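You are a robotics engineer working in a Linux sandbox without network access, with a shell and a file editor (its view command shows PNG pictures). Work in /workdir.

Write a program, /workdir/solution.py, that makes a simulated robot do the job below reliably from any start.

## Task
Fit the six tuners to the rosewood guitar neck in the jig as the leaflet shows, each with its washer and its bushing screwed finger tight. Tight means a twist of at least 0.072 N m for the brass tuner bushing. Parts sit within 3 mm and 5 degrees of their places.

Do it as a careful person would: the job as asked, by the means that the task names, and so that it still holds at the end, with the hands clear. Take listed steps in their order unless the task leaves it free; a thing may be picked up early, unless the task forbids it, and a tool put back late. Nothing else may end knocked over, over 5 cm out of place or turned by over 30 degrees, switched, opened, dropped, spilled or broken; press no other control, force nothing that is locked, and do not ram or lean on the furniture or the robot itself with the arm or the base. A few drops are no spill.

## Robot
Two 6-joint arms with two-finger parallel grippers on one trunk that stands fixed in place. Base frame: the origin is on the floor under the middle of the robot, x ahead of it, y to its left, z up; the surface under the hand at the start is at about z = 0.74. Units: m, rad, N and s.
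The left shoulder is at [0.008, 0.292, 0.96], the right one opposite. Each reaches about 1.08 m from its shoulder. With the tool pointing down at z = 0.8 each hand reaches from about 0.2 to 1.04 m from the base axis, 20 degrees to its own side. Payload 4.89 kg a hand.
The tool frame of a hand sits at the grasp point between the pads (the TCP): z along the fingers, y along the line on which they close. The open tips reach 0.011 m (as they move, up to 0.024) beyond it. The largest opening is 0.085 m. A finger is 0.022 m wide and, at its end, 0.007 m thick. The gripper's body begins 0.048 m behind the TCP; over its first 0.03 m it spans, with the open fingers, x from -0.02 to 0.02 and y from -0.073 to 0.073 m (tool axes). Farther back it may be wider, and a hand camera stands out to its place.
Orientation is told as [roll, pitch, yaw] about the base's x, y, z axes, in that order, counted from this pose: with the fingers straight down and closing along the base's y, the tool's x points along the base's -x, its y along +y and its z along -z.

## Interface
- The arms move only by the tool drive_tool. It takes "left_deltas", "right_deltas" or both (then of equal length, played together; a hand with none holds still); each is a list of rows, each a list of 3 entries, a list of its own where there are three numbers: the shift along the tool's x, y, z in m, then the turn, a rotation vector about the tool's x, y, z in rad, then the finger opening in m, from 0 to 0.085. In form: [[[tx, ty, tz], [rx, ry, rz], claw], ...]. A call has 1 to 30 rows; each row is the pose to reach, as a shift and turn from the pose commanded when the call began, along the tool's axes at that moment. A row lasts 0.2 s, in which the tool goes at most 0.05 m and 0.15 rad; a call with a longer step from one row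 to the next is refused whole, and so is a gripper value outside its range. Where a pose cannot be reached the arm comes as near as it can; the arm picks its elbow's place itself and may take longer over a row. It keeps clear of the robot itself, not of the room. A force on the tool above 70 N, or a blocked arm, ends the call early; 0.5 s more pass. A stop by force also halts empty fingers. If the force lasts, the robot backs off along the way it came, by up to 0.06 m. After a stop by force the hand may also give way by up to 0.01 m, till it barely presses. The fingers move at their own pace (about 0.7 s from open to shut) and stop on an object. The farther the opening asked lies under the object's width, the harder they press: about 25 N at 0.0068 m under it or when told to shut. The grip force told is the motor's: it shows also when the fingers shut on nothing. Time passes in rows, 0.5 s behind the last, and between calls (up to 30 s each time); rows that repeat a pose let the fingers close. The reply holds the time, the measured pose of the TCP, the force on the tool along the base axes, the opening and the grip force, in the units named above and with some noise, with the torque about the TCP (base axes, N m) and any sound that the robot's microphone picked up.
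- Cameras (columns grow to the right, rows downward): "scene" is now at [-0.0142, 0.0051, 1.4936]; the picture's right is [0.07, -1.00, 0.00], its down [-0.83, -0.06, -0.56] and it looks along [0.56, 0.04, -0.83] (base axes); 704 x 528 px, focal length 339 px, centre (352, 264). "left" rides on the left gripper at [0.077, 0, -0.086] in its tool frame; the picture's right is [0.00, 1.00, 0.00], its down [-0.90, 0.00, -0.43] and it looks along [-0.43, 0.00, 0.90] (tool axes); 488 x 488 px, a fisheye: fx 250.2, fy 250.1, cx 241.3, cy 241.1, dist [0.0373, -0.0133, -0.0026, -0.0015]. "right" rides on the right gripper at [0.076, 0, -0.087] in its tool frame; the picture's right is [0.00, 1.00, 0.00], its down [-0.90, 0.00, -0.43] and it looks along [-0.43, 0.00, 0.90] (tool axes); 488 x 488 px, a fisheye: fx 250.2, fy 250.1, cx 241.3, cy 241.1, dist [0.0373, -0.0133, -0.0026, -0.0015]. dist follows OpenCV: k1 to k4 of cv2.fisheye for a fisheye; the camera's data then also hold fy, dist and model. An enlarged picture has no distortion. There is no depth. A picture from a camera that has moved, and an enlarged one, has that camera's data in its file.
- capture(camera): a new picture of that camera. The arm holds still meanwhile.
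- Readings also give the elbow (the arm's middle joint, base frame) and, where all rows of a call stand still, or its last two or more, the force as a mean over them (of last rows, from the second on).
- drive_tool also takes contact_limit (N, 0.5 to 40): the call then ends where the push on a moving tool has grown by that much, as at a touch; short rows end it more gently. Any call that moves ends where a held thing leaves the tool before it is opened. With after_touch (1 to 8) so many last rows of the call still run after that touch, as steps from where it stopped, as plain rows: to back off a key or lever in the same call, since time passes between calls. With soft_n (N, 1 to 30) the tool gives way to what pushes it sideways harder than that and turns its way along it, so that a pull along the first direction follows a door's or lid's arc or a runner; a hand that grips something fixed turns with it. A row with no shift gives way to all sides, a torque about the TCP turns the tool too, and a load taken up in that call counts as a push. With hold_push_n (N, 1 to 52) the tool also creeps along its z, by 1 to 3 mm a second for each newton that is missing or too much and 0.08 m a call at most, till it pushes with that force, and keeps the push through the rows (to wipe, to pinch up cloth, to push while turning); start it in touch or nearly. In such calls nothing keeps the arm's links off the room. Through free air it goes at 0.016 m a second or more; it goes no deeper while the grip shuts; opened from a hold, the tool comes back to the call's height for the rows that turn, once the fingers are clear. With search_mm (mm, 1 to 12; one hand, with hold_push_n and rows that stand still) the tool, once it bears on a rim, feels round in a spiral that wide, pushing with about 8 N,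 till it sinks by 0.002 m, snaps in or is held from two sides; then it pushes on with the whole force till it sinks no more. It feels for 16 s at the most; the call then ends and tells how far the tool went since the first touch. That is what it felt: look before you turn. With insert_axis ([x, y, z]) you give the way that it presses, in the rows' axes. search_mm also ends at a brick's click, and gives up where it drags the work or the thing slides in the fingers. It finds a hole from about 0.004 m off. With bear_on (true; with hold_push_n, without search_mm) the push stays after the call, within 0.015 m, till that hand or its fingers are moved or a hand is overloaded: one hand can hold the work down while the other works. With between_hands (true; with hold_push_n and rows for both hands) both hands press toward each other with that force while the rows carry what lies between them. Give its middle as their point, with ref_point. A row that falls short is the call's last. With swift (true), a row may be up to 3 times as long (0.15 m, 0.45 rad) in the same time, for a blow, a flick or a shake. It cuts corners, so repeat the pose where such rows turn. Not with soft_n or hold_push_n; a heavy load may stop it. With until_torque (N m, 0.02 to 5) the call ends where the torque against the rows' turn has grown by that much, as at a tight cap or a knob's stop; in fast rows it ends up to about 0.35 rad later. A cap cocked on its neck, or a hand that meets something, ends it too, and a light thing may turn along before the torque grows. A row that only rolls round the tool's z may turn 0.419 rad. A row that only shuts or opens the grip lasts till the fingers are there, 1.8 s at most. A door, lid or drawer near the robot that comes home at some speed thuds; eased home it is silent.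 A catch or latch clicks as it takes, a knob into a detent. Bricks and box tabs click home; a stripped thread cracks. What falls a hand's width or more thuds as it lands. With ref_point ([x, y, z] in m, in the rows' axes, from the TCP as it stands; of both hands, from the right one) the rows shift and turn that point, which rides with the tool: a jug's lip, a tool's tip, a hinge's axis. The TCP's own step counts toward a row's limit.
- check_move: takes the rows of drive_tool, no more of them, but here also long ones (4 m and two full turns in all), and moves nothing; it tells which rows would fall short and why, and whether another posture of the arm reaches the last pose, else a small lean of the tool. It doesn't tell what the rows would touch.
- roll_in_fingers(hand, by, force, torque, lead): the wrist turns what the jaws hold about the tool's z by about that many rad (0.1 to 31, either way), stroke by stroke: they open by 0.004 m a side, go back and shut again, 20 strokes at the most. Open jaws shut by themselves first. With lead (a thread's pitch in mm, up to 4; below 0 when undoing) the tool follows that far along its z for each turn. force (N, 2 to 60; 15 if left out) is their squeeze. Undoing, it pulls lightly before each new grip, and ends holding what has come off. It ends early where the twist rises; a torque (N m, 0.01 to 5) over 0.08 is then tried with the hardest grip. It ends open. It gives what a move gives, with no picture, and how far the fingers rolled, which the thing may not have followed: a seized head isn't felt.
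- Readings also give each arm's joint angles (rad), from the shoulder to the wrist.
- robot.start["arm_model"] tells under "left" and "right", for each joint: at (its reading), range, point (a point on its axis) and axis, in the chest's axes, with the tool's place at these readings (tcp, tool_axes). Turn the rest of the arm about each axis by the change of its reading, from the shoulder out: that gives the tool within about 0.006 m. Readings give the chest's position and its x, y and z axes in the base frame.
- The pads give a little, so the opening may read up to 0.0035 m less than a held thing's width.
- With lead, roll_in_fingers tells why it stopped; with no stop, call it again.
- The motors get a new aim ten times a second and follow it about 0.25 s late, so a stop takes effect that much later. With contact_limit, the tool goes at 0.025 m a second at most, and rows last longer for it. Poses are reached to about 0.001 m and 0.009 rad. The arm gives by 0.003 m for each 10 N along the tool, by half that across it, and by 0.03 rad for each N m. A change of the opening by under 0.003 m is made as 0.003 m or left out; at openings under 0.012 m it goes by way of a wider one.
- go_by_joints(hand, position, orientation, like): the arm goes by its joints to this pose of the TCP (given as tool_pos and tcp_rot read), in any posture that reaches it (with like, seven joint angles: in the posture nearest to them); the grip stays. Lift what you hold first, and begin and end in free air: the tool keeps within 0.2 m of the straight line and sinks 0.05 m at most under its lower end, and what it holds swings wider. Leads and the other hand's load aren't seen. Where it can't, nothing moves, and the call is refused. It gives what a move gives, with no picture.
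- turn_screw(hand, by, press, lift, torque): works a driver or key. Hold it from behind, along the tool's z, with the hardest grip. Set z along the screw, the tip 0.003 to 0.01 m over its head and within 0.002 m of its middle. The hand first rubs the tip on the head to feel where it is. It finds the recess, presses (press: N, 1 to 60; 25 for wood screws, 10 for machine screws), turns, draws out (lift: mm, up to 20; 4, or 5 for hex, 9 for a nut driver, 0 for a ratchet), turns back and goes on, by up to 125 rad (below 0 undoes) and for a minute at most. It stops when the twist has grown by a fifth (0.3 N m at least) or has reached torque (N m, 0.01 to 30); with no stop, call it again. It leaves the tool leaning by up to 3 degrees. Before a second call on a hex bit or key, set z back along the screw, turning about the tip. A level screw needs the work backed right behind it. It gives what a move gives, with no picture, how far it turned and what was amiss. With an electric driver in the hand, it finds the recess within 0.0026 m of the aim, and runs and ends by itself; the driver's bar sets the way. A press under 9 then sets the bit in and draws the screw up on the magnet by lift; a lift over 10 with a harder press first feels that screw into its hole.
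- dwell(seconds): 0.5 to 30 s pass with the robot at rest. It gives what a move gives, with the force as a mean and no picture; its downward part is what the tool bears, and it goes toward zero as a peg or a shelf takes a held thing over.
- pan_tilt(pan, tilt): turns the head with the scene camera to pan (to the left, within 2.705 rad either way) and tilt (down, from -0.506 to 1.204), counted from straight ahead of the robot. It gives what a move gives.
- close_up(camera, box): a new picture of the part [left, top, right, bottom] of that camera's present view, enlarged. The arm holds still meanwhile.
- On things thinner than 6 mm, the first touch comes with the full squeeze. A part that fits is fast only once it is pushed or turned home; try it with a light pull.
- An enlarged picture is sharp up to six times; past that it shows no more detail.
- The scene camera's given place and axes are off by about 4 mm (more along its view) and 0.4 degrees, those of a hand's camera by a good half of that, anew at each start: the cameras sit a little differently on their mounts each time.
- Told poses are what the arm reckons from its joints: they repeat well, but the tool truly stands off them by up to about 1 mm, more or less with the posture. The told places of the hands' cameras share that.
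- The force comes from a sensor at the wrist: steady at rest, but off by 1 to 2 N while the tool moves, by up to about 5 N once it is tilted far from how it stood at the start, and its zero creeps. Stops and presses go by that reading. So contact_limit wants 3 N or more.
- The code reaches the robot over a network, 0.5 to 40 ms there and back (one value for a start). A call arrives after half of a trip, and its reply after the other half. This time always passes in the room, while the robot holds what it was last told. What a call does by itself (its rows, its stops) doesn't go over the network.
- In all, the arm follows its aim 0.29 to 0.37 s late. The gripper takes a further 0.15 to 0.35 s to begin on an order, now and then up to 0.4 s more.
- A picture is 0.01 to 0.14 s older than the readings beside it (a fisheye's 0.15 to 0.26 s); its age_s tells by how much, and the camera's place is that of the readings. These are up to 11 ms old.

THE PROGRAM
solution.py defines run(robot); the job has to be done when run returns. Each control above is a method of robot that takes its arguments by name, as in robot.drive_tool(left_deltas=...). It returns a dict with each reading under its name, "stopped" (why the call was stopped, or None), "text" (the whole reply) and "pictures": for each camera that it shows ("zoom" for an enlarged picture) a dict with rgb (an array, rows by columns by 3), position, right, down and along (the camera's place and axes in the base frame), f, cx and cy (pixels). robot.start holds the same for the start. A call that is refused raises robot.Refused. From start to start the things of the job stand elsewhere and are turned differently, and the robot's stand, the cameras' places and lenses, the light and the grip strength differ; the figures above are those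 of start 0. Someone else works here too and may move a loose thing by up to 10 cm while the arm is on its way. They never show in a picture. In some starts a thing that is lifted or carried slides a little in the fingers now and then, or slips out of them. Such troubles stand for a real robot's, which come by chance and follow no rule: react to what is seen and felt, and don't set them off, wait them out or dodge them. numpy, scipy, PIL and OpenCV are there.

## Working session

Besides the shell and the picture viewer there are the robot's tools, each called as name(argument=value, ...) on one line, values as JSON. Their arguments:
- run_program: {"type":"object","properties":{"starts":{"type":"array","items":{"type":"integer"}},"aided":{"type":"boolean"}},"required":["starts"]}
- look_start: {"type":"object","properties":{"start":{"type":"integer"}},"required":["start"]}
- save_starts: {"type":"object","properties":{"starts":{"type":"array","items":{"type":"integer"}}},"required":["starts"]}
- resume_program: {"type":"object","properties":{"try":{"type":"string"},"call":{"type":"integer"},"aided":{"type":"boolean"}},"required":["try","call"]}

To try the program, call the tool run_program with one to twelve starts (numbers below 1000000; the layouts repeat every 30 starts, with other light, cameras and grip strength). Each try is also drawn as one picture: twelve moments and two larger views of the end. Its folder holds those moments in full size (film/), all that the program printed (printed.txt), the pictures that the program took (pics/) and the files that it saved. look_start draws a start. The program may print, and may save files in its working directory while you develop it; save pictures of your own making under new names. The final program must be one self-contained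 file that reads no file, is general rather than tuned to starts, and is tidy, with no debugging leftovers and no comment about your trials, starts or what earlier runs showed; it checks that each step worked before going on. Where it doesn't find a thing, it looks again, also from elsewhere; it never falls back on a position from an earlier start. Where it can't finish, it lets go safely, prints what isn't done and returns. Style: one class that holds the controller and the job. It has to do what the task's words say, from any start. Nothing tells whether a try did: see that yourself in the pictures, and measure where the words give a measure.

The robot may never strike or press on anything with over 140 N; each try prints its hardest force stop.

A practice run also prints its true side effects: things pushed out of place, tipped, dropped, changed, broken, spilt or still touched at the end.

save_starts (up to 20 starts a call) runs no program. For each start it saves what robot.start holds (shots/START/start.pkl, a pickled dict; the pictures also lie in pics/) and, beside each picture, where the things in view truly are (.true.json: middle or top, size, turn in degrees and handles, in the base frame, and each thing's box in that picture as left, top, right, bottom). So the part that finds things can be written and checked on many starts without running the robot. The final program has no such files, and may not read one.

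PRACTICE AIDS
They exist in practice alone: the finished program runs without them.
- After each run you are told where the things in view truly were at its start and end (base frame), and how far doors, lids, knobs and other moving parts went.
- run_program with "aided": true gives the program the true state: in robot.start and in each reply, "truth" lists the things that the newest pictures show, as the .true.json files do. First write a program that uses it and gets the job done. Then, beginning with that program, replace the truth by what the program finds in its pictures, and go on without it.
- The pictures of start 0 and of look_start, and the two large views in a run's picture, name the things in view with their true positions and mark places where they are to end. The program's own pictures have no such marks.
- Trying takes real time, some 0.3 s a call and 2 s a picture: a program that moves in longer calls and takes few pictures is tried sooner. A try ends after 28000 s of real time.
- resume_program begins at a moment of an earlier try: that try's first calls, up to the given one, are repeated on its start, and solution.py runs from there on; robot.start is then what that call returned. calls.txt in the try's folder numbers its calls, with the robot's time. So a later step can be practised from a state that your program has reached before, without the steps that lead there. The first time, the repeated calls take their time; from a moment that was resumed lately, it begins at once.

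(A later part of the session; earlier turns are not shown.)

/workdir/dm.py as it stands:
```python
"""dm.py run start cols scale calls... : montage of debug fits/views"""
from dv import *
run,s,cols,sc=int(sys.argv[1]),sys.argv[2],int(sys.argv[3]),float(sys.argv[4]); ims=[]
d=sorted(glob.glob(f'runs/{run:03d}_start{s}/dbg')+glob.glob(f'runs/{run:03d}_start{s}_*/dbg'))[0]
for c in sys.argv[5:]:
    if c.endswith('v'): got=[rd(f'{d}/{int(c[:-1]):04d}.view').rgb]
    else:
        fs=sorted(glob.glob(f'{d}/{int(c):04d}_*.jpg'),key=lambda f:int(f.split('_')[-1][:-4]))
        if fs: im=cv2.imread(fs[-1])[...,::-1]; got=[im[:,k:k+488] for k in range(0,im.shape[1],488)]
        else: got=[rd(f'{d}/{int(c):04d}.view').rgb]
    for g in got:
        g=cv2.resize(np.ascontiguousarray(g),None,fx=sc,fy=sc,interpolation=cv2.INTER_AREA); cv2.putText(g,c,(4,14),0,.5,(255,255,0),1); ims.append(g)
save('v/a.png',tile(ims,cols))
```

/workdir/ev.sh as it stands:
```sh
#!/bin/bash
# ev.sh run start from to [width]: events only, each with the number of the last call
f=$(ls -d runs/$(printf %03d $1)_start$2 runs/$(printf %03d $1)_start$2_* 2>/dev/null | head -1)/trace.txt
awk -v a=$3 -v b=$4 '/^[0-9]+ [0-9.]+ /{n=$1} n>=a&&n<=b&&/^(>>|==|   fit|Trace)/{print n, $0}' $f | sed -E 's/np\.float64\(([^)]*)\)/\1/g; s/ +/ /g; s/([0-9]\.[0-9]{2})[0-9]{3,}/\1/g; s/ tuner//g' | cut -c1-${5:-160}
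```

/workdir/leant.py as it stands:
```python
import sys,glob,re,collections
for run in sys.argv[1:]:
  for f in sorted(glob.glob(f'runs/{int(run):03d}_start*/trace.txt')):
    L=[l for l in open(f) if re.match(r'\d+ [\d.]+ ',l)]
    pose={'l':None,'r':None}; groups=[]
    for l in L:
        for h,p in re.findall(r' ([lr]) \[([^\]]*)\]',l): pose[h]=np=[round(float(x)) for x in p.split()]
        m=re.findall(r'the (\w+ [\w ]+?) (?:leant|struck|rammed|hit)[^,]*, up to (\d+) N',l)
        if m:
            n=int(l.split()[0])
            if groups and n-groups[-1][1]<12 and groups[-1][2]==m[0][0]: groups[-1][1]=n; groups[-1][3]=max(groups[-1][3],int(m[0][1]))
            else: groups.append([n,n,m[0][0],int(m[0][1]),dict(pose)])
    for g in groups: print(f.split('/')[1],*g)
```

run_program(starts=[120,122,130,141,144,145,146,147,148,149,129,132])

```text
start 120: the program ran to its end; ended at 2354 s after 1346 calls; force stops 0; side effects: none; picture: runs/035_start120/film.png
truly, at the start (base frame, m): rosewood guitar neck middle [0.614, -0.071, 0.783], turned -90.0 degrees; bass side tuner middle [0.599, 0.339, 0.768], turned -39.0 degrees; tuner washer middle [0.394, -0.05, 0.758], turned -90.0 degrees; bass side tuner middle [0.4, 0.372, 0.768], turned -179.0 degrees; tuner washer middle [0.394, -0.094, 0.758], turned -90.0 degrees; bass side tuner middle [0.408, 0.252, 0.768], turned 21.0 degrees; tuner washer middle [0.394, -0.138, 0.758], turned -90.0 degrees; treble side tuner middle [0.346, 0.239, 0.768], turned -103.0 degrees; tuner washer middle [0.394, -0.182, 0.758], turned -90.0 degrees; treble side tuner middle [0.346, 0.345, 0.768], turned 105.0 degrees; tuner washer middle [0.394, -0.226, 0.758], turned -90.0 degrees; treble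 side tuner middle [0.347, 0.396, 0.768], turned -92.0 degrees; tuner washer middle [0.394, -0.27, 0.758], turned -90.0 degrees; brass tuner bushing middle [0.394, 0.18, 0.755], turned 171.0 degrees; brass tuner bushing middle [0.421, -0.08, 0.755], turned 1.0 degrees; brass tuner bushing middle [0.372, 0.068, 0.755], turned -153.0 degrees
truly, at the end (base frame, m): rosewood guitar neck middle [0.487, -0.071, 0.792], turned -90.0 degrees; bass side tuner middle [0.451, 0.196, 0.792], turned -93.0 degrees; tuner washer middle [0.511, 0.111, 0.799], turned -30.0 degrees; bass side tuner middle [0.451, 0.152, 0.792], turned -93.0 degrees; tuner washer middle [0.463, 0.111, 0.799], turned -39.0 degrees; bass side tuner middle [0.451, 0.108, 0.792], turned -92.0 degrees; tuner washer middle [0.463, 0.155, 0.799], turned -40.0 degrees; treble side tuner middle [0.523, 0.196, 0.792], turned -92.0 degrees; tuner washer middle [0.511, 0.155, 0.799], turned -38.0 degrees; treble side tuner middle [0.524, 0.151, 0.792], turned -93.0 degrees; tuner washer middle [0.463, 0.199, 0.799], turned -28.0 degrees; treble side tuner middle [0.524, 0.107, 0.792], turned -93.0 degrees; tuner washer middle [0.511, 0.199, 0.799], turned -30.0 degrees; brass tuner bushing middle [0.463, 0.199, 0.798], turned 37.0 degrees; brass tuner bushing middle [0.463, 0.155, 0.798], turned -59.0 degrees; brass tuner bushing middle [0.511, 0.111, 0.798], turned 50.0 degrees
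All six tuners are fitted, each with its washer and its bushing tight.

start 122: the program ran to its end; ended at 2421 s after 1482 calls; force stops 0; side effects: none; picture: runs/035_start122/film.png
truly, at the start (base frame, m): rosewood guitar neck middle [0.814, -0.021, 0.783], turned -90.0 degrees; bass side tuner middle [0.533, 0.289, 0.768], turned 145.0 degrees; tuner washer middle [0.594, 0.0, 0.758], turned -90.0 degrees; bass side tuner middle [0.545, 0.434, 0.768], turned -46.0 degrees; tuner washer middle [0.594, -0.044, 0.758], turned -90.0 degrees; bass side tuner middle [0.609, 0.319, 0.768], turned 29.0 degrees; tuner washer middle [0.594, -0.088, 0.758], turned -90.0 degrees; treble side tuner middle [0.674, 0.443, 0.768], turned 81.0 degrees; tuner washer middle [0.594, -0.132, 0.758], turned -90.0 degrees; treble side tuner middle [0.83, 0.33, 0.768], turned 37.0 degrees; tuner washer middle [0.594, -0.176, 0.758], turned -90.0 degrees; treble side tuner middle [0.828, 0.429, 0.768], turned -158.0 degrees; tuner washer middle [0.594, -0.22, 0.758], turned -90.0 degrees; brass tuner bushing middle [0.611, 0.266, 0.755], turned -32.0 degrees; brass tuner bushing middle [0.522, 0.137, 0.755], turned -157.0 degrees; brass tuner bushing middle [0.53, 0.048, 0.755], turned -9.0 degrees
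truly, at the end (base frame, m): rosewood guitar neck middle [0.687, -0.021, 0.792], turned -90.0 degrees; bass side tuner middle [0.651, 0.246, 0.792], turned -93.0 degrees; bass side tuner middle [0.651, 0.202, 0.792], turned -93.0 degrees; bass side tuner middle [0.65, 0.158, 0.792], turned -93.0 degrees; treble side tuner middle [0.723, 0.157, 0.792], turned -93.0 degrees; treble side tuner middle [0.724, 0.245, 0.792], turned -93.0 degrees; tuner washer middle [0.711, 0.249, 0.799], turned -21.0 degrees; tuner washer middle [0.663, 0.205, 0.799], turned -22.0 degrees; brass tuner bushing middle [0.663, 0.205, 0.798], turned 81.0 degrees; brass tuner bushing middle [0.663, 0.249, 0.798], turned 130.0 degrees; brass tuner bushing middle [0.663, 0.161, 0.798], turned 121.0 degrees; brass tuner bushing middle [0.711, 0.161, 0.798], turned -55.0 degrees; brass tuner bushing middle [0.711, 0.205, 0.798], turned -56.0 degrees; brass tuner bushing middle [0.711, 0.249, 0.798], turned -40.0 degrees; tuner leaflet middle [0.994, 0.159, 0.873], turned -91.0 degrees; tuner jig middle [0.687, -0.018, 0.769], turned -90.0 degrees
trouble [467] fit_washer (2,) the washer has slid in the fingers
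trouble [604] fit_washer (5,) the washer has slid in the fingers
All six tuners are fitted, each with its washer and its bushing tight.

start 130: the program ran to its end; ended at 2362 s after 1522 calls; force stops 0; side effects: none; picture: runs/035_start130/film.png
truly, at the start (base frame, m): rosewood guitar neck middle [0.564, -0.071, 0.783], turned -90.0 degrees; bass side tuner middle [0.304, 0.248, 0.768], turned 69.0 degrees; tuner washer middle [0.344, -0.05, 0.758], turned -90.0 degrees; bass side tuner middle [0.309, 0.376, 0.768], turned 63.0 degrees; tuner washer middle [0.344, -0.094, 0.758], turned -90.0 degrees; bass side tuner middle [0.566, 0.338, 0.768], turned 141.0 degrees; tuner washer middle [0.344, -0.138, 0.758], turned -90.0 degrees; treble side tuner middle [0.488, 0.282, 0.768], turned 90.0 degrees; tuner washer middle [0.344, -0.182, 0.758], turned -90.0 degrees; treble side tuner middle [0.303, 0.307, 0.768], turned 130.0 degrees; tuner washer middle [0.344, -0.226, 0.758], turned -90.0 degrees; treble side tuner middle [0.39, 0.395, 0.768], turned 117.0 degrees; tuner washer middle [0.344, -0.27, 0.758], turned -90.0 degrees; brass tuner bushing middle [0.369, 0.209, 0.755], turned 141.0 degrees; brass tuner bushing middle [0.315, -0.165, 0.755], turned 176.0 degrees; brass tuner bushing middle [0.305, -0.004, 0.755], turned -92.0 degrees
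truly, at the end (base frame, m): rosewood guitar neck middle [0.437, -0.071, 0.792], turned -90.0 degrees; bass side tuner middle [0.4, 0.108, 0.792], turned -93.0 degrees; tuner washer middle [0.413, 0.111, 0.799], turned -47.0 degrees; bass side tuner middle [0.4, 0.152, 0.792], turned -93.0 degrees; tuner washer middle [0.413, 0.199, 0.799], turned -33.0 degrees; bass side tuner middle [0.4, 0.196, 0.792], turned -93.0 degrees; tuner washer middle [0.413, 0.155, 0.799], turned -41.0 degrees; treble side tuner middle [0.473, 0.107, 0.792], turned -93.0 degrees; tuner washer middle [0.461, 0.155, 0.799], turned -47.0 degrees; treble side tuner middle [0.473, 0.195, 0.792], turned -92.0 degrees; tuner washer middle [0.461, 0.111, 0.799], turned -36.0 degrees; treble side tuner middle [0.473, 0.151, 0.792], turned -93.0 degrees; tuner washer middle [0.461, 0.199, 0.799], turned -32.0 degrees; brass tuner bushing middle [0.461, 0.111, 0.798], turned 53.0 degrees; brass tuner bushing middle [0.413, 0.111, 0.798], turned 49.0 degrees; brass tuner bushing middle [0.413, 0.199, 0.798], turned 45.0 degrees
All six tuners are fitted, each with its washer and its bushing tight.

start 141: the program ran to its end; ended at 2493 s after 1527 calls; force stops 0; side effects: none; picture: runs/035_start141/film.png
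truly, at the start (base frame, m): rosewood guitar neck middle [0.914, -0.021, 0.783], turned -90.0 degrees; bass side tuner middle [0.9, 0.365, 0.768], turned -179.0 degrees; bass side tuner middle [0.758, 0.371, 0.768], turned 155.0 degrees; bass side tuner middle [0.713, 0.304, 0.768], turned -2.0 degrees; treble side tuner middle [0.7, 0.435, 0.768], turned 136.0 degrees; treble side tuner middle [0.843, 0.362, 0.768], turned -134.0 degrees; treble side tuner middle [0.841, 0.31, 0.768], turned 89.0 degrees; brass tuner bushing middle [0.63, -0.112, 0.755], turned 157.0 degrees; brass tuner bushing middle [0.682, 0.135, 0.755], turned -134.0 degrees; brass tuner bushing middle [0.608, 0.14, 0.746], turned -94.0 degrees; brass tuner bushing middle [0.642, 0.085, 0.755], turned 38.0 degrees; brass tuner bushing middle [0.87, -0.189, 0.755], turned 156.0 degrees; brass tuner bushing middle [0.703, -0.27, 0.755], turned -10.0 degrees; tuner jig middle [0.787, -0.017, 0.769], turned -90.0 degrees; green parts board middle [0.792, 0.04, 0.757], turned -90.0 degrees
truly, at the end (base frame, m): rosewood guitar neck middle [0.787, -0.021, 0.792], turned -90.0 degrees; bass side tuner middle [0.75, 0.246, 0.792], turned -93.0 degrees; bass side tuner middle [0.75, 0.202, 0.792], turned -93.0 degrees; bass side tuner middle [0.75, 0.158, 0.792], turned -92.0 degrees; treble side tuner middle [0.823, 0.245, 0.792], turned -93.0 degrees; treble side tuner middle [0.823, 0.157, 0.792], turned -92.0 degrees; treble side tuner middle [0.823, 0.201, 0.792], turned -93.0 degrees; tuner washer middle [0.811, 0.249, 0.799], turned -17.0 degrees; brass tuner bushing middle [0.763, 0.161, 0.798], turned 51.0 degrees; brass tuner bushing middle [0.763, 0.205, 0.798], turned 137.0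 degrees; brass tuner bushing middle [0.763, 0.249, 0.798], turned 54.0 degrees; brass tuner bushing middle [0.811, 0.161, 0.798], turned 57.0 degrees; brass tuner bushing middle [0.811, 0.249, 0.798], turned 50.0 degrees; brass tuner bushing middle [0.811, 0.205, 0.798], turned 46.0 degrees; tuner jig middle [0.787, -0.017, 0.769], turned -90.0 degrees; green parts board middle [0.792, 0.04, 0.757], turned -90.0 degrees
trouble [84] fit_tuner (0,) the left arm was stopped on its way
All six tuners are fitted, each with its washer and its bushing tight.

start 144: the program ran to its end; ended at 2605 s after 1634 calls; force stops 0; side effects: none; picture: runs/035_start144/film.png
truly, at the start (base frame, m): rosewood guitar neck middle [0.514, -0.071, 0.783], turned -90.0 degrees; bass side tuner middle [0.521, 0.374, 0.768], turned 33.0 degrees; tuner washer middle [0.294, -0.05, 0.758], turned -90.0 degrees; bass side tuner middle [0.371, 0.295, 0.768], turned 2.0 degrees; tuner washer middle [0.294, -0.094, 0.758], turned -90.0 degrees; bass side tuner middle [0.247, 0.359, 0.768], turned -114.0 degrees; tuner washer middle [0.294, -0.138, 0.758], turned -90.0 degrees; treble side tuner middle [0.469, 0.397, 0.768], turned 4.0 degrees; tuner washer middle [0.294, -0.182, 0.758], turned -90.0 degrees; treble side tuner middle [0.437, 0.321, 0.768], turned 147.0 degrees; tuner washer middle [0.294, -0.226, 0.758], turned -90.0 degrees; treble side tuner middle [0.242, 0.307, 0.768], turned 68.0 degrees; tuner washer middle [0.294, -0.27, 0.758], turned -90.0 degrees; brass tuner bushing middle [0.233, -0.088, 0.755], turned 31.0 degrees; brass tuner bushing middle [0.265, 0.038, 0.755], turned -99.0 degrees; brass tuner bushing middle [0.249, -0.138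, 0.756], turned -90.0 degrees
truly, at the end (base frame, m): rosewood guitar neck middle [0.387, -0.071, 0.792], turned -90.0 degrees; bass side tuner middle [0.35, 0.196, 0.792], turned -92.0 degrees; tuner washer middle [0.411, 0.199, 0.799], turned -23.0 degrees; bass side tuner middle [0.351, 0.152, 0.792], turned -93.0 degrees; tuner washer middle [0.411, 0.111, 0.799], turned -51.0 degrees; bass side tuner middle [0.351, 0.108, 0.792], turned -93.0 degrees; tuner washer middle [0.363, 0.155, 0.799], turned -47.0 degrees; treble side tuner middle [0.423, 0.152, 0.792], turned -91.0 degrees; tuner washer middle [0.411, 0.155, 0.799], turned -39.0 degrees; treble side tuner middle [0.423, 0.107, 0.792], turned -93.0 degrees; tuner washer middle [0.363, 0.199, 0.799], turned -38.0 degrees; treble side tuner middle [0.423, 0.195, 0.792], turned -93.0 degrees; tuner washer middle [0.363, 0.111, 0.799], turned -45.0 degrees; brass tuner bushing middle [0.363, 0.155, 0.798], turned 56.0 degrees; brass tuner bushing middle [0.411, 0.111, 0.798], turned -68.0 degrees; brass tuner bushing middle [0.363, 0.199, 0.798], turned 53.0 degrees
trouble [388] fit_tuner (5,) something is in the way of the toppled tuner0
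trouble [1460] fit_bushing (5,) the bushing has moved
All six tuners are fitted, each with its washer and its bushing tight.

start 145: the program ran to its end; ended at 2768 s after 1811 calls; force stops 0; side effects: none; picture: runs/035_start145/film.png
truly, at the start (base frame, m): rosewood guitar neck middle [0.564, -0.021, 0.783], turned -90.0 degrees; bass side tuner middle [0.551, 0.319, 0.768], turned -81.0 degrees; tuner washer middle [0.344, 0.0, 0.758], turned -90.0 degrees; bass side tuner middle [0.344, 0.396, 0.768], turned 11.0 degrees; tuner washer middle [0.344, -0.044, 0.758], turned -90.0 degrees; bass side tuner middle [0.396, 0.346, 0.768], turned -89.0 degrees; tuner washer middle [0.344, -0.088, 0.758], turned -90.0 degrees; treble side tuner middle [0.469, 0.338, 0.768], turned -112.0 degrees; tuner washer middle [0.344, -0.132, 0.758], turned -90.0 degrees; treble side tuner middle [0.297, 0.34, 0.768], turned 115.0 degrees; tuner washer middle [0.344, -0.176, 0.758], turned -90.0 degrees; treble side tuner middle [0.551, 0.442, 0.768], turned -105.0 degrees; tuner washer middle [0.344, -0.22, 0.758], turned -90.0 degrees; brass tuner bushing middle [0.302, 0.025, 0.755], turned 69.0 degrees; brass tuner bushing middle [0.254, 0.093, 0.746], turned -118.0 degrees; brass tuner bushing middle [0.31, 0.057, 0.755], turned 129.0 degrees
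truly, at the end (base frame, m): rosewood guitar neck middle [0.437, -0.021, 0.792], turned -90.0 degrees; bass side tuner middle [0.4, 0.202, 0.792], turned -93.0 degrees; tuner washer middle [0.413, 0.161, 0.799], turned -38.0 degrees; bass side tuner middle [0.4, 0.158, 0.792], turned -92.0 degrees; tuner washer middle [0.413, 0.205, 0.799], turned -43.0 degrees; bass side tuner middle [0.4, 0.246, 0.792], turned -93.0 degrees; tuner washer middle [0.413, 0.249, 0.799], turned -28.0 degrees; treble side tuner middle [0.473, 0.157, 0.792], turned -93.0 degrees; tuner washer middle [0.461, 0.205, 0.799], turned -29.0 degrees; treble side tuner middle [0.473, 0.245, 0.792], turned -93.0 degrees; tuner washer middle [0.461, 0.161, 0.799], turned -10.0 degrees; treble side tuner middle [0.473, 0.201, 0.792], turned -93.0 degrees; tuner washer middle [0.461, 0.249, 0.799], turned -24.0 degrees; brass tuner bushing middle [0.413, 0.205, 0.798], turned -47.0 degrees; brass tuner bushing middle [0.461, 0.161, 0.798], turned 122.0 degrees; brass tuner bushing middle [0.413, 0.249, 0.798], turned 56.0 degrees
trouble [81] fit_tuner (0,) the left arm was stopped on its way
trouble [159] fit_tuner (1,) the fingers do not hold the part
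trouble [219] fit_tuner (1,) the fingers do not hold the part
trouble [279] fit_tuner (1,) the fingers do not hold the part
trouble [409] fit_tuner (2,) the fingers do not hold the part
trouble [464] fit_tuner (2,) the fingers do not hold the part
trouble [524] fit_tuner (2,) the fingers do not hold the part
All six tuners are fitted, each with its washer and its bushing tight.

start 146: the program ran to its end; ended at 2536 s after 1614 calls; force stops 0; side effects: none; picture: runs/035_start146/film.png
truly, at the start (base frame, m): rosewood guitar neck middle [0.514, -0.071, 0.783], turned -90.0 degrees; bass side tuner middle [0.457, 0.296, 0.768], turned -18.0 degrees; tuner washer middle [0.294, -0.05, 0.758], turned -90.0 degrees; bass side tuner middle [0.237, 0.282, 0.768], turned -136.0 degrees; tuner washer middle [0.294, -0.094, 0.758], turned -90.0 degrees; bass side tuner middle [0.304, 0.294, 0.768], turned 149.0 degrees; tuner washer middle [0.294, -0.138, 0.758], turned -90.0 degrees; treble side tuner middle [0.377, 0.273, 0.768], turned -20.0 degrees; tuner washer middle [0.294, -0.182, 0.758], turned -90.0 degrees; treble side tuner middle [0.272, 0.353, 0.768], turned -1.0 degrees; tuner washer middle [0.294, -0.226, 0.758], turned -90.0 degrees; treble side tuner middle [0.404, 0.334, 0.768], turned 3.0 degrees; tuner washer middle [0.294, -0.27, 0.758], turned -90.0 degrees; brass tuner bushing middle [0.255, 0.05, 0.755], turned -85.0 degrees; brass tuner bushing middle [0.249, -0.082, 0.755], turned 176.0 degrees; brass tuner bushing middle [0.269, 0.143, 0.755], turned 64.0 degrees
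truly, at the end (base frame, m): rosewood guitar neck middle [0.388, -0.071, 0.792], turned -90.0 degrees; bass side tuner middle [0.351, 0.196, 0.792], turned -93.0 degrees; tuner washer middle [0.411, 0.199, 0.799], turned -17.0 degrees; bass side tuner middle [0.35, 0.152, 0.792], turned -93.0 degrees; tuner washer middle [0.411, 0.155, 0.799], turned -37.0 degrees; bass side tuner middle [0.35, 0.108, 0.792], turned -93.0 degrees; tuner washer middle [0.363, 0.155, 0.799], turned -42.0 degrees; treble side tuner middle [0.424, 0.151, 0.792], turned -93.0 degrees; tuner washer middle [0.363, 0.199, 0.799], turned -38.0 degrees; treble side tuner middle [0.424, 0.195, 0.792], turned -93.0 degrees; tuner washer middle [0.411, 0.111, 0.799], turned -47.0 degrees; treble side tuner middle [0.423, 0.107, 0.792], turned -93.0 degrees; tuner washer middle [0.363, 0.111, 0.799], turned -49.0 degrees; brass tuner bushing middle [0.411, 0.111, 0.798], turned -22.0 degrees; brass tuner bushing middle [0.363, 0.155, 0.798], turned -59.0 degrees; brass tuner bushing middle [0.363, 0.111, 0.798], turned 56.0 degrees
trouble [222] fit_tuner (2,) the fingers do not hold the part
trouble [1025] fit_bushing (2,) the bushing has moved
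All six tuners are fitted, each with its washer and its bushing tight.

start 147: the program ran to its end; ended at 2329 s after 1391 calls; force stops 0; side effects: none; picture: runs/035_start147/film.png
truly, at the start (base frame, m): rosewood guitar neck middle [0.714, -0.021, 0.783], turned -90.0 degrees; bass side tuner middle [0.578, 0.384, 0.768], turned 43.0 degrees; tuner washer middle [0.494, 0.0, 0.758], turned -90.0 degrees; bass side tuner middle [0.67, 0.448, 0.768], turned 147.0 degrees; tuner washer middle [0.494, -0.044, 0.758], turned -90.0 degrees; bass side tuner middle [0.463, 0.419, 0.768], turned -145.0 degrees; tuner washer middle [0.494, -0.088, 0.758], turned -90.0 degrees; treble side tuner middle [0.434, 0.36, 0.768], turned 172.0 degrees; tuner washer middle [0.494, -0.132, 0.758], turned -90.0 degrees; treble side tuner middle [0.661, 0.378, 0.768], turned 14.0 degrees; tuner washer middle [0.494, -0.176, 0.758], turned -90.0 degrees; treble side tuner middle [0.731, 0.391, 0.768], turned -81.0 degrees; tuner washer middle [0.494, -0.22, 0.758], turned -90.0 degrees; brass tuner bushing middle [0.489, 0.058, 0.755], turned -12.0 degrees; brass tuner bushing middle [0.461, 0.16, 0.755], turned 13.0 degrees; brass tuner bushing middle [0.427, 0.215, 0.755], turned -167.0 degrees
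truly, at the end (base frame, m): rosewood guitar neck middle [0.587, -0.021, 0.792], turned -90.0 degrees; bass side tuner middle [0.551, 0.202, 0.792], turned -92.0 degrees; tuner washer middle [0.611, 0.161, 0.799], turned -43.0 degrees; bass side tuner middle [0.55, 0.246, 0.792], turned -92.0 degrees; tuner washer middle [0.563, 0.161, 0.799], turned -29.0 degrees; bass side tuner middle [0.55, 0.158, 0.792], turned -92.0 degrees; tuner washer middle [0.563, 0.249, 0.799], turned -25.0 degrees; treble side tuner middle [0.623, 0.245, 0.792], turned -93.0 degrees; tuner washer middle [0.611, 0.205, 0.799], turned -25.0 degrees; treble side tuner middle [0.623, 0.201, 0.792], turned -93.0 degrees; tuner washer middle [0.563, 0.205, 0.799], turned -27.0 degrees; treble side tuner middle [0.623, 0.157, 0.792], turned -93.0 degrees; tuner washer middle [0.611, 0.249, 0.799], turned -27.0 degrees; brass tuner bushing middle [0.563, 0.205, 0.798], turned 49.0 degrees; brass tuner bushing middle [0.611, 0.249, 0.798], turned -157.0 degrees; brass tuner bushing middle [0.563, 0.249, 0.798], turned 46.0 degrees
trouble [632] fit_bushing (0,) the left arm was stopped on its way
All six tuners are fitted, each with its washer and its bushing tight.

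start 148: the program ran to its end; ended at 2705 s after 1705 calls; force stops 0; side effects: none; picture: runs/035_start148/film.png
truly, at the start (base frame, m): rosewood guitar neck middle [0.514, -0.071, 0.783], turned -90.0 degrees; bass side tuner middle [0.449, 0.275, 0.768], turned 34.0 degrees; tuner washer middle [0.294, -0.05, 0.758], turned -90.0 degrees; bass side tuner middle [0.474, 0.384, 0.768], turned -19.0 degrees; tuner washer middle [0.294, -0.094, 0.758], turned -90.0 degrees; bass side tuner middle [0.353, 0.328, 0.768], turned 163.0 degrees; tuner washer middle [0.294, -0.138, 0.758], turned -90.0 degrees; treble side tuner middle [0.256, 0.272, 0.768], turned -85.0 degrees; tuner washer middle [0.294, -0.182, 0.758], turned -90.0 degrees; treble side tuner middle [0.236, 0.337, 0.768], turned -173.0 degrees; tuner washer middle [0.294, -0.226, 0.758], turned -90.0 degrees; treble side tuner middle [0.526, 0.313, 0.768], turned -62.0 degrees; tuner washer middle [0.294, -0.27, 0.758], turned -90.0 degrees; brass tuner bushing middle [0.258, 0.08, 0.755], turned 4.0 degrees; brass tuner bushing middle [0.294, 0.089, 0.755], turned 35.0 degrees; brass tuner bushing middle [0.228, -0.107, 0.755], turned -3.0 degrees
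truly, at the end (base frame, m): rosewood guitar neck middle [0.387, -0.071, 0.792], turned -90.0 degrees; bass side tuner middle [0.35, 0.196, 0.792], turned -92.0 degrees; tuner washer middle [0.411, 0.199, 0.799], turned -35.0 degrees; bass side tuner middle [0.351, 0.152, 0.792], turned -93.0 degrees; tuner washer middle [0.411, 0.155, 0.799], turned -37.0 degrees; bass side tuner middle [0.351, 0.108, 0.792], turned -92.0 degrees; tuner washer middle [0.411, 0.111, 0.799], turned -47.0 degrees; treble side tuner middle [0.423, 0.151, 0.792], turned -93.0 degrees; tuner washer middle [0.363, 0.199, 0.799], turned -38.0 degrees; treble side tuner middle [0.424, 0.195, 0.792], turned -92.0 degrees; tuner washer middle [0.363, 0.155, 0.799], turned -42.0 degrees; treble side tuner middle [0.423, 0.107, 0.792], turned -92.0 degrees; tuner washer middle [0.363, 0.111, 0.799], turned -44.0 degrees; brass tuner bushing middle [0.363, 0.199, 0.798], turned 49.0 degrees; brass tuner bushing middle [0.363, 0.155, 0.798], turned 56.0 degrees; brass tuner bushing middle [0.363, 0.111, 0.798], turned 110.0 degrees
trouble [164] fit_tuner (1,) the fingers do not hold the part
trouble [394] fit_tuner (4,) the left arm was stopped on its way
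trouble [505] fit_tuner (5,) the fingers do not hold the part
trouble [866] fit_bushing (0,) the left arm was stopped on its way
All six tuners are fitted, each with its washer and its bushing tight.

start 149: the program ran to its end; ended at 2389 s after 1370 calls; force stops 0; side effects: none; picture: runs/035_start149/film.png
truly, at the start (base frame, m): rosewood guitar neck middle [0.614, -0.121, 0.783], turned -90.0 degrees; bass side tuner middle [0.343, 0.255, 0.768], turned 166.0 degrees; tuner washer middle [0.394, -0.1, 0.758], turned -90.0 degrees; bass side tuner middle [0.4, 0.342, 0.768], turned 167.0 degrees; tuner washer middle [0.394, -0.144, 0.758], turned -90.0 degrees; bass side tuner middle [0.502, 0.23, 0.768], turned -21.0 degrees; tuner washer middle [0.394, -0.188, 0.758], turned -90.0 degrees; treble side tuner middle [0.517, 0.344, 0.768], turned -25.0 degrees; tuner washer middle [0.394, -0.232, 0.758], turned -90.0 degrees; treble side tuner middle [0.584, 0.28, 0.768], turned 50.0 degrees; tuner washer middle [0.394, -0.276, 0.758], turned -90.0 degrees; treble side tuner middle [0.616, 0.343, 0.768], turned 24.0 degrees; tuner washer middle [0.394, -0.32, 0.758], turned -90.0 degrees; brass tuner bushing middle [0.352, -0.042, 0.755], turned -73.0 degrees; brass tuner bushing middle [0.346, 0.118, 0.755], turned -81.0 degrees; brass tuner bushing middle [0.354, 0.073, 0.755], turned -6.0 degrees
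truly, at the end (base frame, m): rosewood guitar neck middle [0.487, -0.121, 0.792], turned -90.0 degrees; bass side tuner middle [0.451, 0.058, 0.792], turned -93.0 degrees; tuner washer middle [0.463, 0.149, 0.799], turned -36.0 degrees; bass side tuner middle [0.451, 0.102, 0.792], turned -93.0 degrees; tuner washer middle [0.463, 0.105, 0.799], turned -39.0 degrees; bass side tuner middle [0.451, 0.146, 0.792], turned -92.0 degrees; tuner washer middle [0.463, 0.061, 0.799], turned -48.0 degrees; treble side tuner middle [0.524, 0.057, 0.792], turned -92.0 degrees; tuner washer middle [0.511, 0.105, 0.799], turned -40.0 degrees; treble side tuner middle [0.524, 0.101, 0.792], turned -93.0 degrees; tuner washer middle [0.511, 0.061, 0.799], turned -41.0 degrees; treble side tuner middle [0.524, 0.145, 0.792], turned -93.0 degrees; tuner washer middle [0.511, 0.149, 0.799], turned -43.0 degrees; brass tuner bushing middle [0.511, 0.105, 0.798], turned 116.0 degrees; brass tuner bushing middle [0.463, 0.149, 0.798], turned 62.0 degrees; brass tuner bushing middle [0.511, 0.061, 0.798], turned 51.0 degrees
All six tuners are fitted, each with its washer and its bushing tight.

start 129: the program ran to its end; ended at 2406 s after 1595 calls; force stops 0; side effects: none; picture: runs/035_start129/film.png
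truly, at the start (base frame, m): rosewood guitar neck middle [0.514, -0.071, 0.783], turned -90.0 degrees; bass side tuner middle [0.525, 0.289, 0.768], turned -26.0 degrees; tuner washer middle [0.294, -0.05, 0.758], turned -90.0 degrees; bass side tuner middle [0.48, 0.354, 0.768], turned -74.0 degrees; tuner washer middle [0.294, -0.094, 0.758], turned -90.0 degrees; bass side tuner middle [0.346, 0.387, 0.768], turned 27.0 degrees; tuner washer middle [0.294, -0.138, 0.758], turned -90.0 degrees; treble side tuner middle [0.417, 0.333, 0.768], turned 88.0 degrees; tuner washer middle [0.294, -0.182, 0.758], turned -90.0 degrees; treble side tuner middle [0.251, 0.287, 0.768], turned 107.0 degrees; tuner washer middle [0.294, -0.226, 0.758], turned -90.0 degrees; treble side tuner middle [0.274, 0.232, 0.768], turned -71.0 degrees; tuner washer middle [0.294, -0.27, 0.758], turned -90.0 degrees; brass tuner bushing middle [0.258, 0.068, 0.755], turned -58.0 degrees; brass tuner bushing middle [0.231, 0.145, 0.755], turned 42.0 degrees; brass tuner bushing middle [0.247, 0.021, 0.755], turned -81.0 degrees
truly, at the end (base frame, m): rosewood guitar neck middle [0.388, -0.071, 0.792], turned -90.0 degrees; bass side tuner middle [0.351, 0.152, 0.792], turned -93.0 degrees; tuner washer middle [0.411, 0.199, 0.799], turned -34.0 degrees; bass side tuner middle [0.351, 0.196, 0.792], turned -93.0 degrees; tuner washer middle [0.411, 0.111, 0.799], turned -56.0 degrees; bass side tuner middle [0.351, 0.108, 0.792], turned -92.0 degrees; tuner washer middle [0.363, 0.111, 0.799], turned -47.0 degrees; treble side tuner middle [0.424, 0.107, 0.792], turned -93.0 degrees; tuner washer middle [0.412, 0.155, 0.799], turned -29.0 degrees; treble side tuner middle [0.424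, 0.195, 0.792], turned -92.0 degrees; tuner washer middle [0.363, 0.199, 0.799], turned -40.0 degrees; treble side tuner middle [0.424, 0.151, 0.792], turned -93.0 degrees; tuner washer middle [0.363, 0.155, 0.799], turned -44.0 degrees; brass tuner bushing middle [0.411, 0.155, 0.798], turned 112.0 degrees; brass tuner bushing middle [0.411, 0.111, 0.798], turned 113.0 degrees; brass tuner bushing middle [0.363, 0.199, 0.798], turned 49.0 degrees
All six tuners are fitted, each with its washer and its bushing tight.

start 132: the program ran to its end; ended at 2342 s after 1508 calls; force stops 0; side effects: none; picture: runs/035_start132/film.png
truly, at the start (base frame, m): rosewood guitar neck middle [0.614, -0.021, 0.783], turned -90.0 degrees; bass side tuner middle [0.43, 0.329, 0.768], turned -128.0 degrees; tuner washer middle [0.394, 0.0, 0.758], turned -90.0 degrees; bass side tuner middle [0.624, 0.413, 0.768], turned -158.0 degrees; tuner washer middle [0.394, -0.044, 0.758], turned -90.0 degrees; bass side tuner middle [0.464, 0.396, 0.768], turned -79.0 degrees; tuner washer middle [0.394, -0.088, 0.758], turned -90.0 degrees; treble side tuner middle [0.406, 0.393, 0.768], turned -2.0 degrees; tuner washer middle [0.394, -0.132, 0.758], turned -90.0 degrees; treble side tuner middle [0.366, 0.311, 0.768], turned -88.0 degrees; tuner washer middle [0.394, -0.176, 0.758], turned -90.0 degrees; treble side tuner middle [0.357, 0.385, 0.768], turned -96.0 degrees; tuner washer middle [0.394, -0.22, 0.758], turned -90.0 degrees; brass tuner bushing middle [0.412, 0.279, 0.755], turned 124.0 degrees; brass tuner bushing middle [0.365, 0.002, 0.755], turned -164.0 degrees; brass tuner bushing middle [0.388, 0.121, 0.755], turned 59.0 degrees
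truly, at the end (base frame, m): rosewood guitar neck middle [0.487, -0.021, 0.792], turned -90.0 degrees; bass side tuner middle [0.451, 0.158, 0.792], turned -93.0 degrees; tuner washer middle [0.463, 0.205, 0.799], turned -27.0 degrees; bass side tuner middle [0.451, 0.202, 0.792], turned -92.0 degrees; tuner washer middle [0.463, 0.161, 0.799], turned -35.0 degrees; bass side tuner middle [0.451, 0.246, 0.792], turned -92.0 degrees; tuner washer middle [0.463, 0.249, 0.799], turned -27.0 degrees; treble side tuner middle [0.524, 0.245, 0.792], turned -93.0 degrees; tuner washer middle [0.511, 0.205, 0.799], turned -21.0 degrees; treble side tuner middle [0.524, 0.157, 0.792], turned -93.0 degrees; tuner washer middle [0.511, 0.161, 0.799], turned -29.0 degrees; treble side tuner middle [0.524, 0.201, 0.792], turned -93.0 degrees; tuner washer middle [0.511, 0.249, 0.799], turned -23.0 degrees; brass tuner bushing middle [0.511, 0.249, 0.798], turned -59.0 degrees; brass tuner bushing middle [0.463, 0.161, 0.798], turned 46.0 degrees; brass tuner bushing middle [0.463, 0.205, 0.798], turned 41.0 degrees
trouble [111] fit_tuner (1,) the bass tuner has moved
All six tuners are fitted, each with its washer and its bushing tight.
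```

```bash
cd /workdir; python3 leant.py 35; ./ev.sh 35 145 60 600 170 | grep -v ' fit \|seen' | head -70
```

```text
68 >> close [('bass', 0.98), ('treble', 0.36), ('toppled0', 0.13), ('toppled1', 0.16), ('toppled2', 0.12), ('toppled3', 0.13), ('toppled4', 0.09), ('toppled5', 0.17), ('t
68 >> grasps left [(0.0, 0, 0, 0), (7.0, 0, 0, 0), (7.0, 30, 0, 0), (7.0, 60, 0, 0)]
74 >> fits [('bass', 0.9, 0.98)]
81 >> TROUBLE the left arm was stopped on its way
84 == checkpoint 84 ('fit_tuner', (0,))
93 >> seated [0. 0. 0.] 0.0 0.0
103 >> close [('bass', 0.98), ('treble', 0.34), ('toppled0', 0.21), ('toppled1', 0.21), ('toppled2', 0.14), ('toppled3', 0.13), ('toppled4', 0.13), ('toppled5', 0.18), ('
103 >> grasps left [(5.8, 0, 0, 0), (7.2, 300, 0, 0), (7.5, 240, 0, 0), (7.7, 150, 0, 0)]
109 >> fits [('bass', 0.8, 0.83)]
121 >> in hand 0.95
121 >> held [ 0.858 0.2989 29.8695] 0.95
124 >> depth [-0.2337 -0.0511 3.7217]
137 >> seated [-0.1931 0.678 -0.5937] 0.17 0.75
137 == checkpoint 137 ('fit_tuner', (1,))
143 >> close [('bass', 0.22), ('treble', 0.16), ('toppled0', 0.75), ('toppled1', 0.27), ('toppled2', 0.41), ('toppled3', 0.21), ('toppled4', 0.29), ('toppled5', 0.44), ('
143 >> grasps left [(0.0, 180, -20, 0), (1.3, 180, 0, 0), (10.0, 0, -20, 0), (11.2, 90, -20, 0)]
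159 >> TROUBLE the fingers do not hold the part
162 == checkpoint 162 ('fit_tuner', (1,))
171 >> seated [0. 0. 0.] 0.0 0.0
181 >> close []
187 >> close [('bass', 0.2), ('bass', 0.23), ('treble', 0.13), ('treble', 0.25), ('toppled0', 0.17), ('toppled0', 0.14), ('toppled1', 0.2), ('toppled1', 0.16), ('toppled2
193 >> close [('bass', 0.23), ('treble', 0.15), ('toppled0', 0.15), ('toppled1', 0.19), ('toppled2', 0.18), ('toppled3', 0.12), ('toppled4', 0.2), ('toppled5', 0.28), ('t
203 >> close [('toppled0', 0.67), ('toppled1', 0.34), ('toppled2', 0.28), ('toppled3', 0.19), ('toppled4', 0.28), ('toppled5', 0.45), ('toppled6', 0.38), ('toppled7', 0.4
203 >> grasps left [(1.4, 180, -20, 0), (3.2, 180, 0, 0), (11.0, 90, -20, 0), (11.5, 0, -20, 0)]
219 >> TROUBLE the fingers do not hold the part
222 == checkpoint 222 ('fit_tuner', (1,))
231 >> seated [0. 0. 0.] 0.0 0.0
241 >> close [('bass', 0.17), ('treble', 0.16), ('toppled0', 0.21), ('toppled1', 0.2), ('toppled2', 0.23), ('toppled3', 0.15), ('toppled4', 0.22), ('toppled5', 0.28), ('t
247 >> close [('bass', 0.2), ('bass', 0.2), ('treble', 0.17), ('treble', 0.24), ('toppled0', 0.15), ('toppled0', 0.12), ('toppled1', 0.18), ('toppled1', 0.17), ('toppled2
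253 >> close []
263 >> close [('treble', 0.12), ('toppled0', 0.64), ('toppled1', 0.31), ('toppled2', 0.3), ('toppled3', 0.22), ('toppled4', 0.38), ('toppled5', 0.51), ('toppled6', 0.61),
263 >> grasps left [(3.6, 180, -20, 0), (4.6, 180, 0, 0), (10.9, 0, -20, 0), (11.5, 270, 0, 0)]
279 >> TROUBLE the fingers do not hold the part
282 == checkpoint 282 ('fit_tuner', (1,))
291 >> seated [0. 0. 0.] 0.0 0.0
301 >> close [('bass', 0.16), ('treble', 0.22), ('toppled0', 0.14), ('toppled1', 0.28), ('toppled2', 0.22), ('toppled3', 0.2), ('toppled4', 0.2), ('toppled5', 0.25), ('to
307 >> close [('bass', 0.16), ('treble', 0.27), ('toppled0', 0.15), ('toppled1', 0.27), ('toppled2', 0.19), ('toppled3', 0.16), ('toppled4', 0.19), ('toppled5', 0.22), ('
313 >> close [('bass', 0.85), ('treble', 0.36), ('toppled0', 0.14), ('toppled1', 0.2), ('toppled2', 0.14), ('toppled3', 0.12), ('toppled4', 0.13), ('toppled5', 0.15), ('t
313 >> grasps left [(7.1, 60, 0, 0), (7.2, 0, 0, 0), (7.4, 240, 0, 0), (8.1, 180, 0, 0)]
323 >> fits [('bass', 0.3, 0.82)]
339 == checkpoint 339 ('fit_tuner', (1,))
345 >> close [('bass', 0.97), ('treble', 0.33), ('toppled0', 0.1), ('toppled1', 0.16), ('toppled2', 0.08), ('toppled3', 0.09), ('toppled4', 0.13), ('toppled5', 0.09), ('t
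345 >> grasps left [(0.0, 0, 0, 0), (7.0, 0, 0, 0), (7.0, 30, 0, 0), (7.0, 60, 0, 0)]
351 >> fits [('bass', 0.3, 0.95)]
363 >> in hand 0.99
363 >> held [-0.299 -0.1252 30.423 ] 0.99
369 >> depth [ 0.627 0.1057 -0.6169]
382 >> seated [ 0.387 -0.6317 -0.9724] -1.05 0.76
382 == checkpoint 382 ('fit_tuner', (2,))
392 >> close [('toppled0', 0.68), ('toppled1', 0.41), ('toppled2', 0.28), ('toppled3', 0.21), ('toppled4', 0.28), ('toppled5', 0.56), ('toppled6', 0.49), ('toppled7', 0.5
392 >> grasps left [(0.6, 180, -20, 0), (1.9, 180, 0, 0), (10.0, 0, -20, 0), (10.0, 90, -20, 0)]
409 >> TROUBLE the fingers do not hold the part
412 == checkpoint 412 ('fit_tuner', (2,))
421 >> seated [0. 0. 0.] 0.0 0.0
431 >> close [('bass', 0.15), ('treble', 0.16), ('toppled0', 0.23), ('toppled1', 0.24), ('toppled2', 0.22), ('toppled3', 0.17), ('toppled4', 0.2), ('toppled5', 0.27), ('t
437 >> close []
447 >> close [('toppled0', 0.66), ('toppled1', 0.39), ('toppled2', 0.28), ('toppled3', 0.21), ('toppled4', 0.31), ('toppled5', 0.56), ('toppled6', 0.49), ('toppled7', 0.5
447 >> grasps left [(0.6, 180, -20, 0), (3.5, 180, 0, 0), (11.2, 0, -20, 0), (11.2, 270, -20, 0)]
464 >> TROUBLE the fingers do not hold the part
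467 == checkpoint 467 ('fit_tuner', (2,))
476 >> seated [0. 0. 0.] 0.0 0.0
486 >> close [('bass', 0.24), ('treble', 0.16), ('toppled0', 0.18), ('toppled1', 0.2), ('toppled2', 0.22), ('toppled3', 0.11), ('toppled4', 0.22), ('toppled5', 0.28), ('t
492 >> close [('bass', 0.19), ('bass', 0.21), ('treble', 0.19), ('treble', 0.25), ('toppled0', 0.17), ('toppled0', 0.16), ('toppled1', 0.21), ('toppled1', 0.21), ('topple
498 >> close []
508 >> close [('toppled0', 0.69), ('toppled1', 0.39), ('toppled2', 0.34), ('toppled3', 0.37), ('toppled4', 0.36), ('toppled5', 0.52), ('toppled6', 0.59), ('toppled7', 0.5
508 >> grasps left [(2.4, 180, -20, 0), (4.7, 180, 0, 0), (10.4, 90, -20, 0), (11.6, 0, -20, 0)]
524 >> TROUBLE the fingers do not hold the part
527 == checkpoint 527 ('fit_tuner', (2,))
536 >> seated [0. 0. 0.] 0.0 0.0
546 >> close [('bass', 0.16), ('treble', 0.16), ('toppled0', 0.17), ('toppled1', 0.24), ('toppled2', 0.19), ('toppled3', 0.15), ('toppled4', 0.21), ('toppled5', 0.27), ('
```

```bash
cd /workdir; ./ev.sh 35 122 440 500 170 | grep -v 'seen' | head -30; ./ev.sh 35 122 590 610 170 | grep -v 'seen'; python3 dm.py 35 122 4 0.7 467 604
```

```text
440 >> sunk 11.15 [0. 0. 0.]
444 fit 0444_120 [ 0.59 0.12 -0. 0. 0. -0. 0. 0. ] [0.9 0.88]
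444 >> washer [ 0.585 0.1156 -0. ] 0.89
444 == checkpoint 444 ('fit_washer', (2,))
449 fit 0449_121 [ 0.11 -0.15 0. -0. -0. 2.06 0. 0. ] [1. 1.]
449 >> close [('washer', 1.0)]
449 >> grasps left [(0.0, 270, 0, 0), (0.2, 90, 0, 0), (2.0, 285, 0, 0), (2.0, 75, 0, 0)]
454 fit 0454_122 [-0.07 -0.29 -0.76 0. -0. 7.73 0.09 0.22] [1. 1. 1. 1.]
454 >> fits [('washer', 8.3, 1.0)]
454 fit 0454_123 [ 0. -0. 0. 0. 0. -2.32 0. 0. ] [1. 1.]
467 fit 0467_124 [ 0.45 -0.26 0.03 -0.31 17.06 -9.86 0. 0. ] [0.72 0.41]
467 >> in hand 0.56
467 >> TROUBLE the washer has slid in the fingers
476 == checkpoint 476 ('fit_washer', (2,))
480 fit 0480_125 [-0.13 0.86 -0. -0. -0. 0. 0. 0. ] [0. 0.54]
480 >> washer [-0.1286 0.8626 -0. ] 0.27
488 fit 0488_126 [ 0.02 0.21 0. 0. -0. 2.74 0. 0. ] [1. 1.]
488 >> close [('washer', 1.0)]
488 >> grasps left [(1.1, 90, 0, 0), (1.9, 270, 0, 0), (2.7, 285, 0, 0), (3.1, 255, 0, 0)]
493 fit 0493_127 [ 0.08 -0.16 0.72 0. -0. -0.57 -0.1 0.16] [1. 1. 1. 1.]
493 >> fits [('washer', 8.7, 1.0)]
493 fit 0493_128 [-0.01 -0.03 0. 0. -0. -2.16 0. 0. ] [1. 1.]
591 fit 0591_145 [ 0.03 -0.19 -0.8 0. -0. 6.87 -0. 0.12] [1. 1. 1. 1.]
591 >> fits [('washer', 8.3, 1.0)]
591 fit 0591_146 [ 0. -0. 0. 0. 0. 1.16 0. 0. ] [1. 1.]
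604 fit 0604_147 [-0.18 -0.07 0.13 1.28 19.7 -3.61 0. 0. ] [0.66 0.48]
604 >> in hand 0.57
604 >> TROUBLE the washer has slid in the fingers
```

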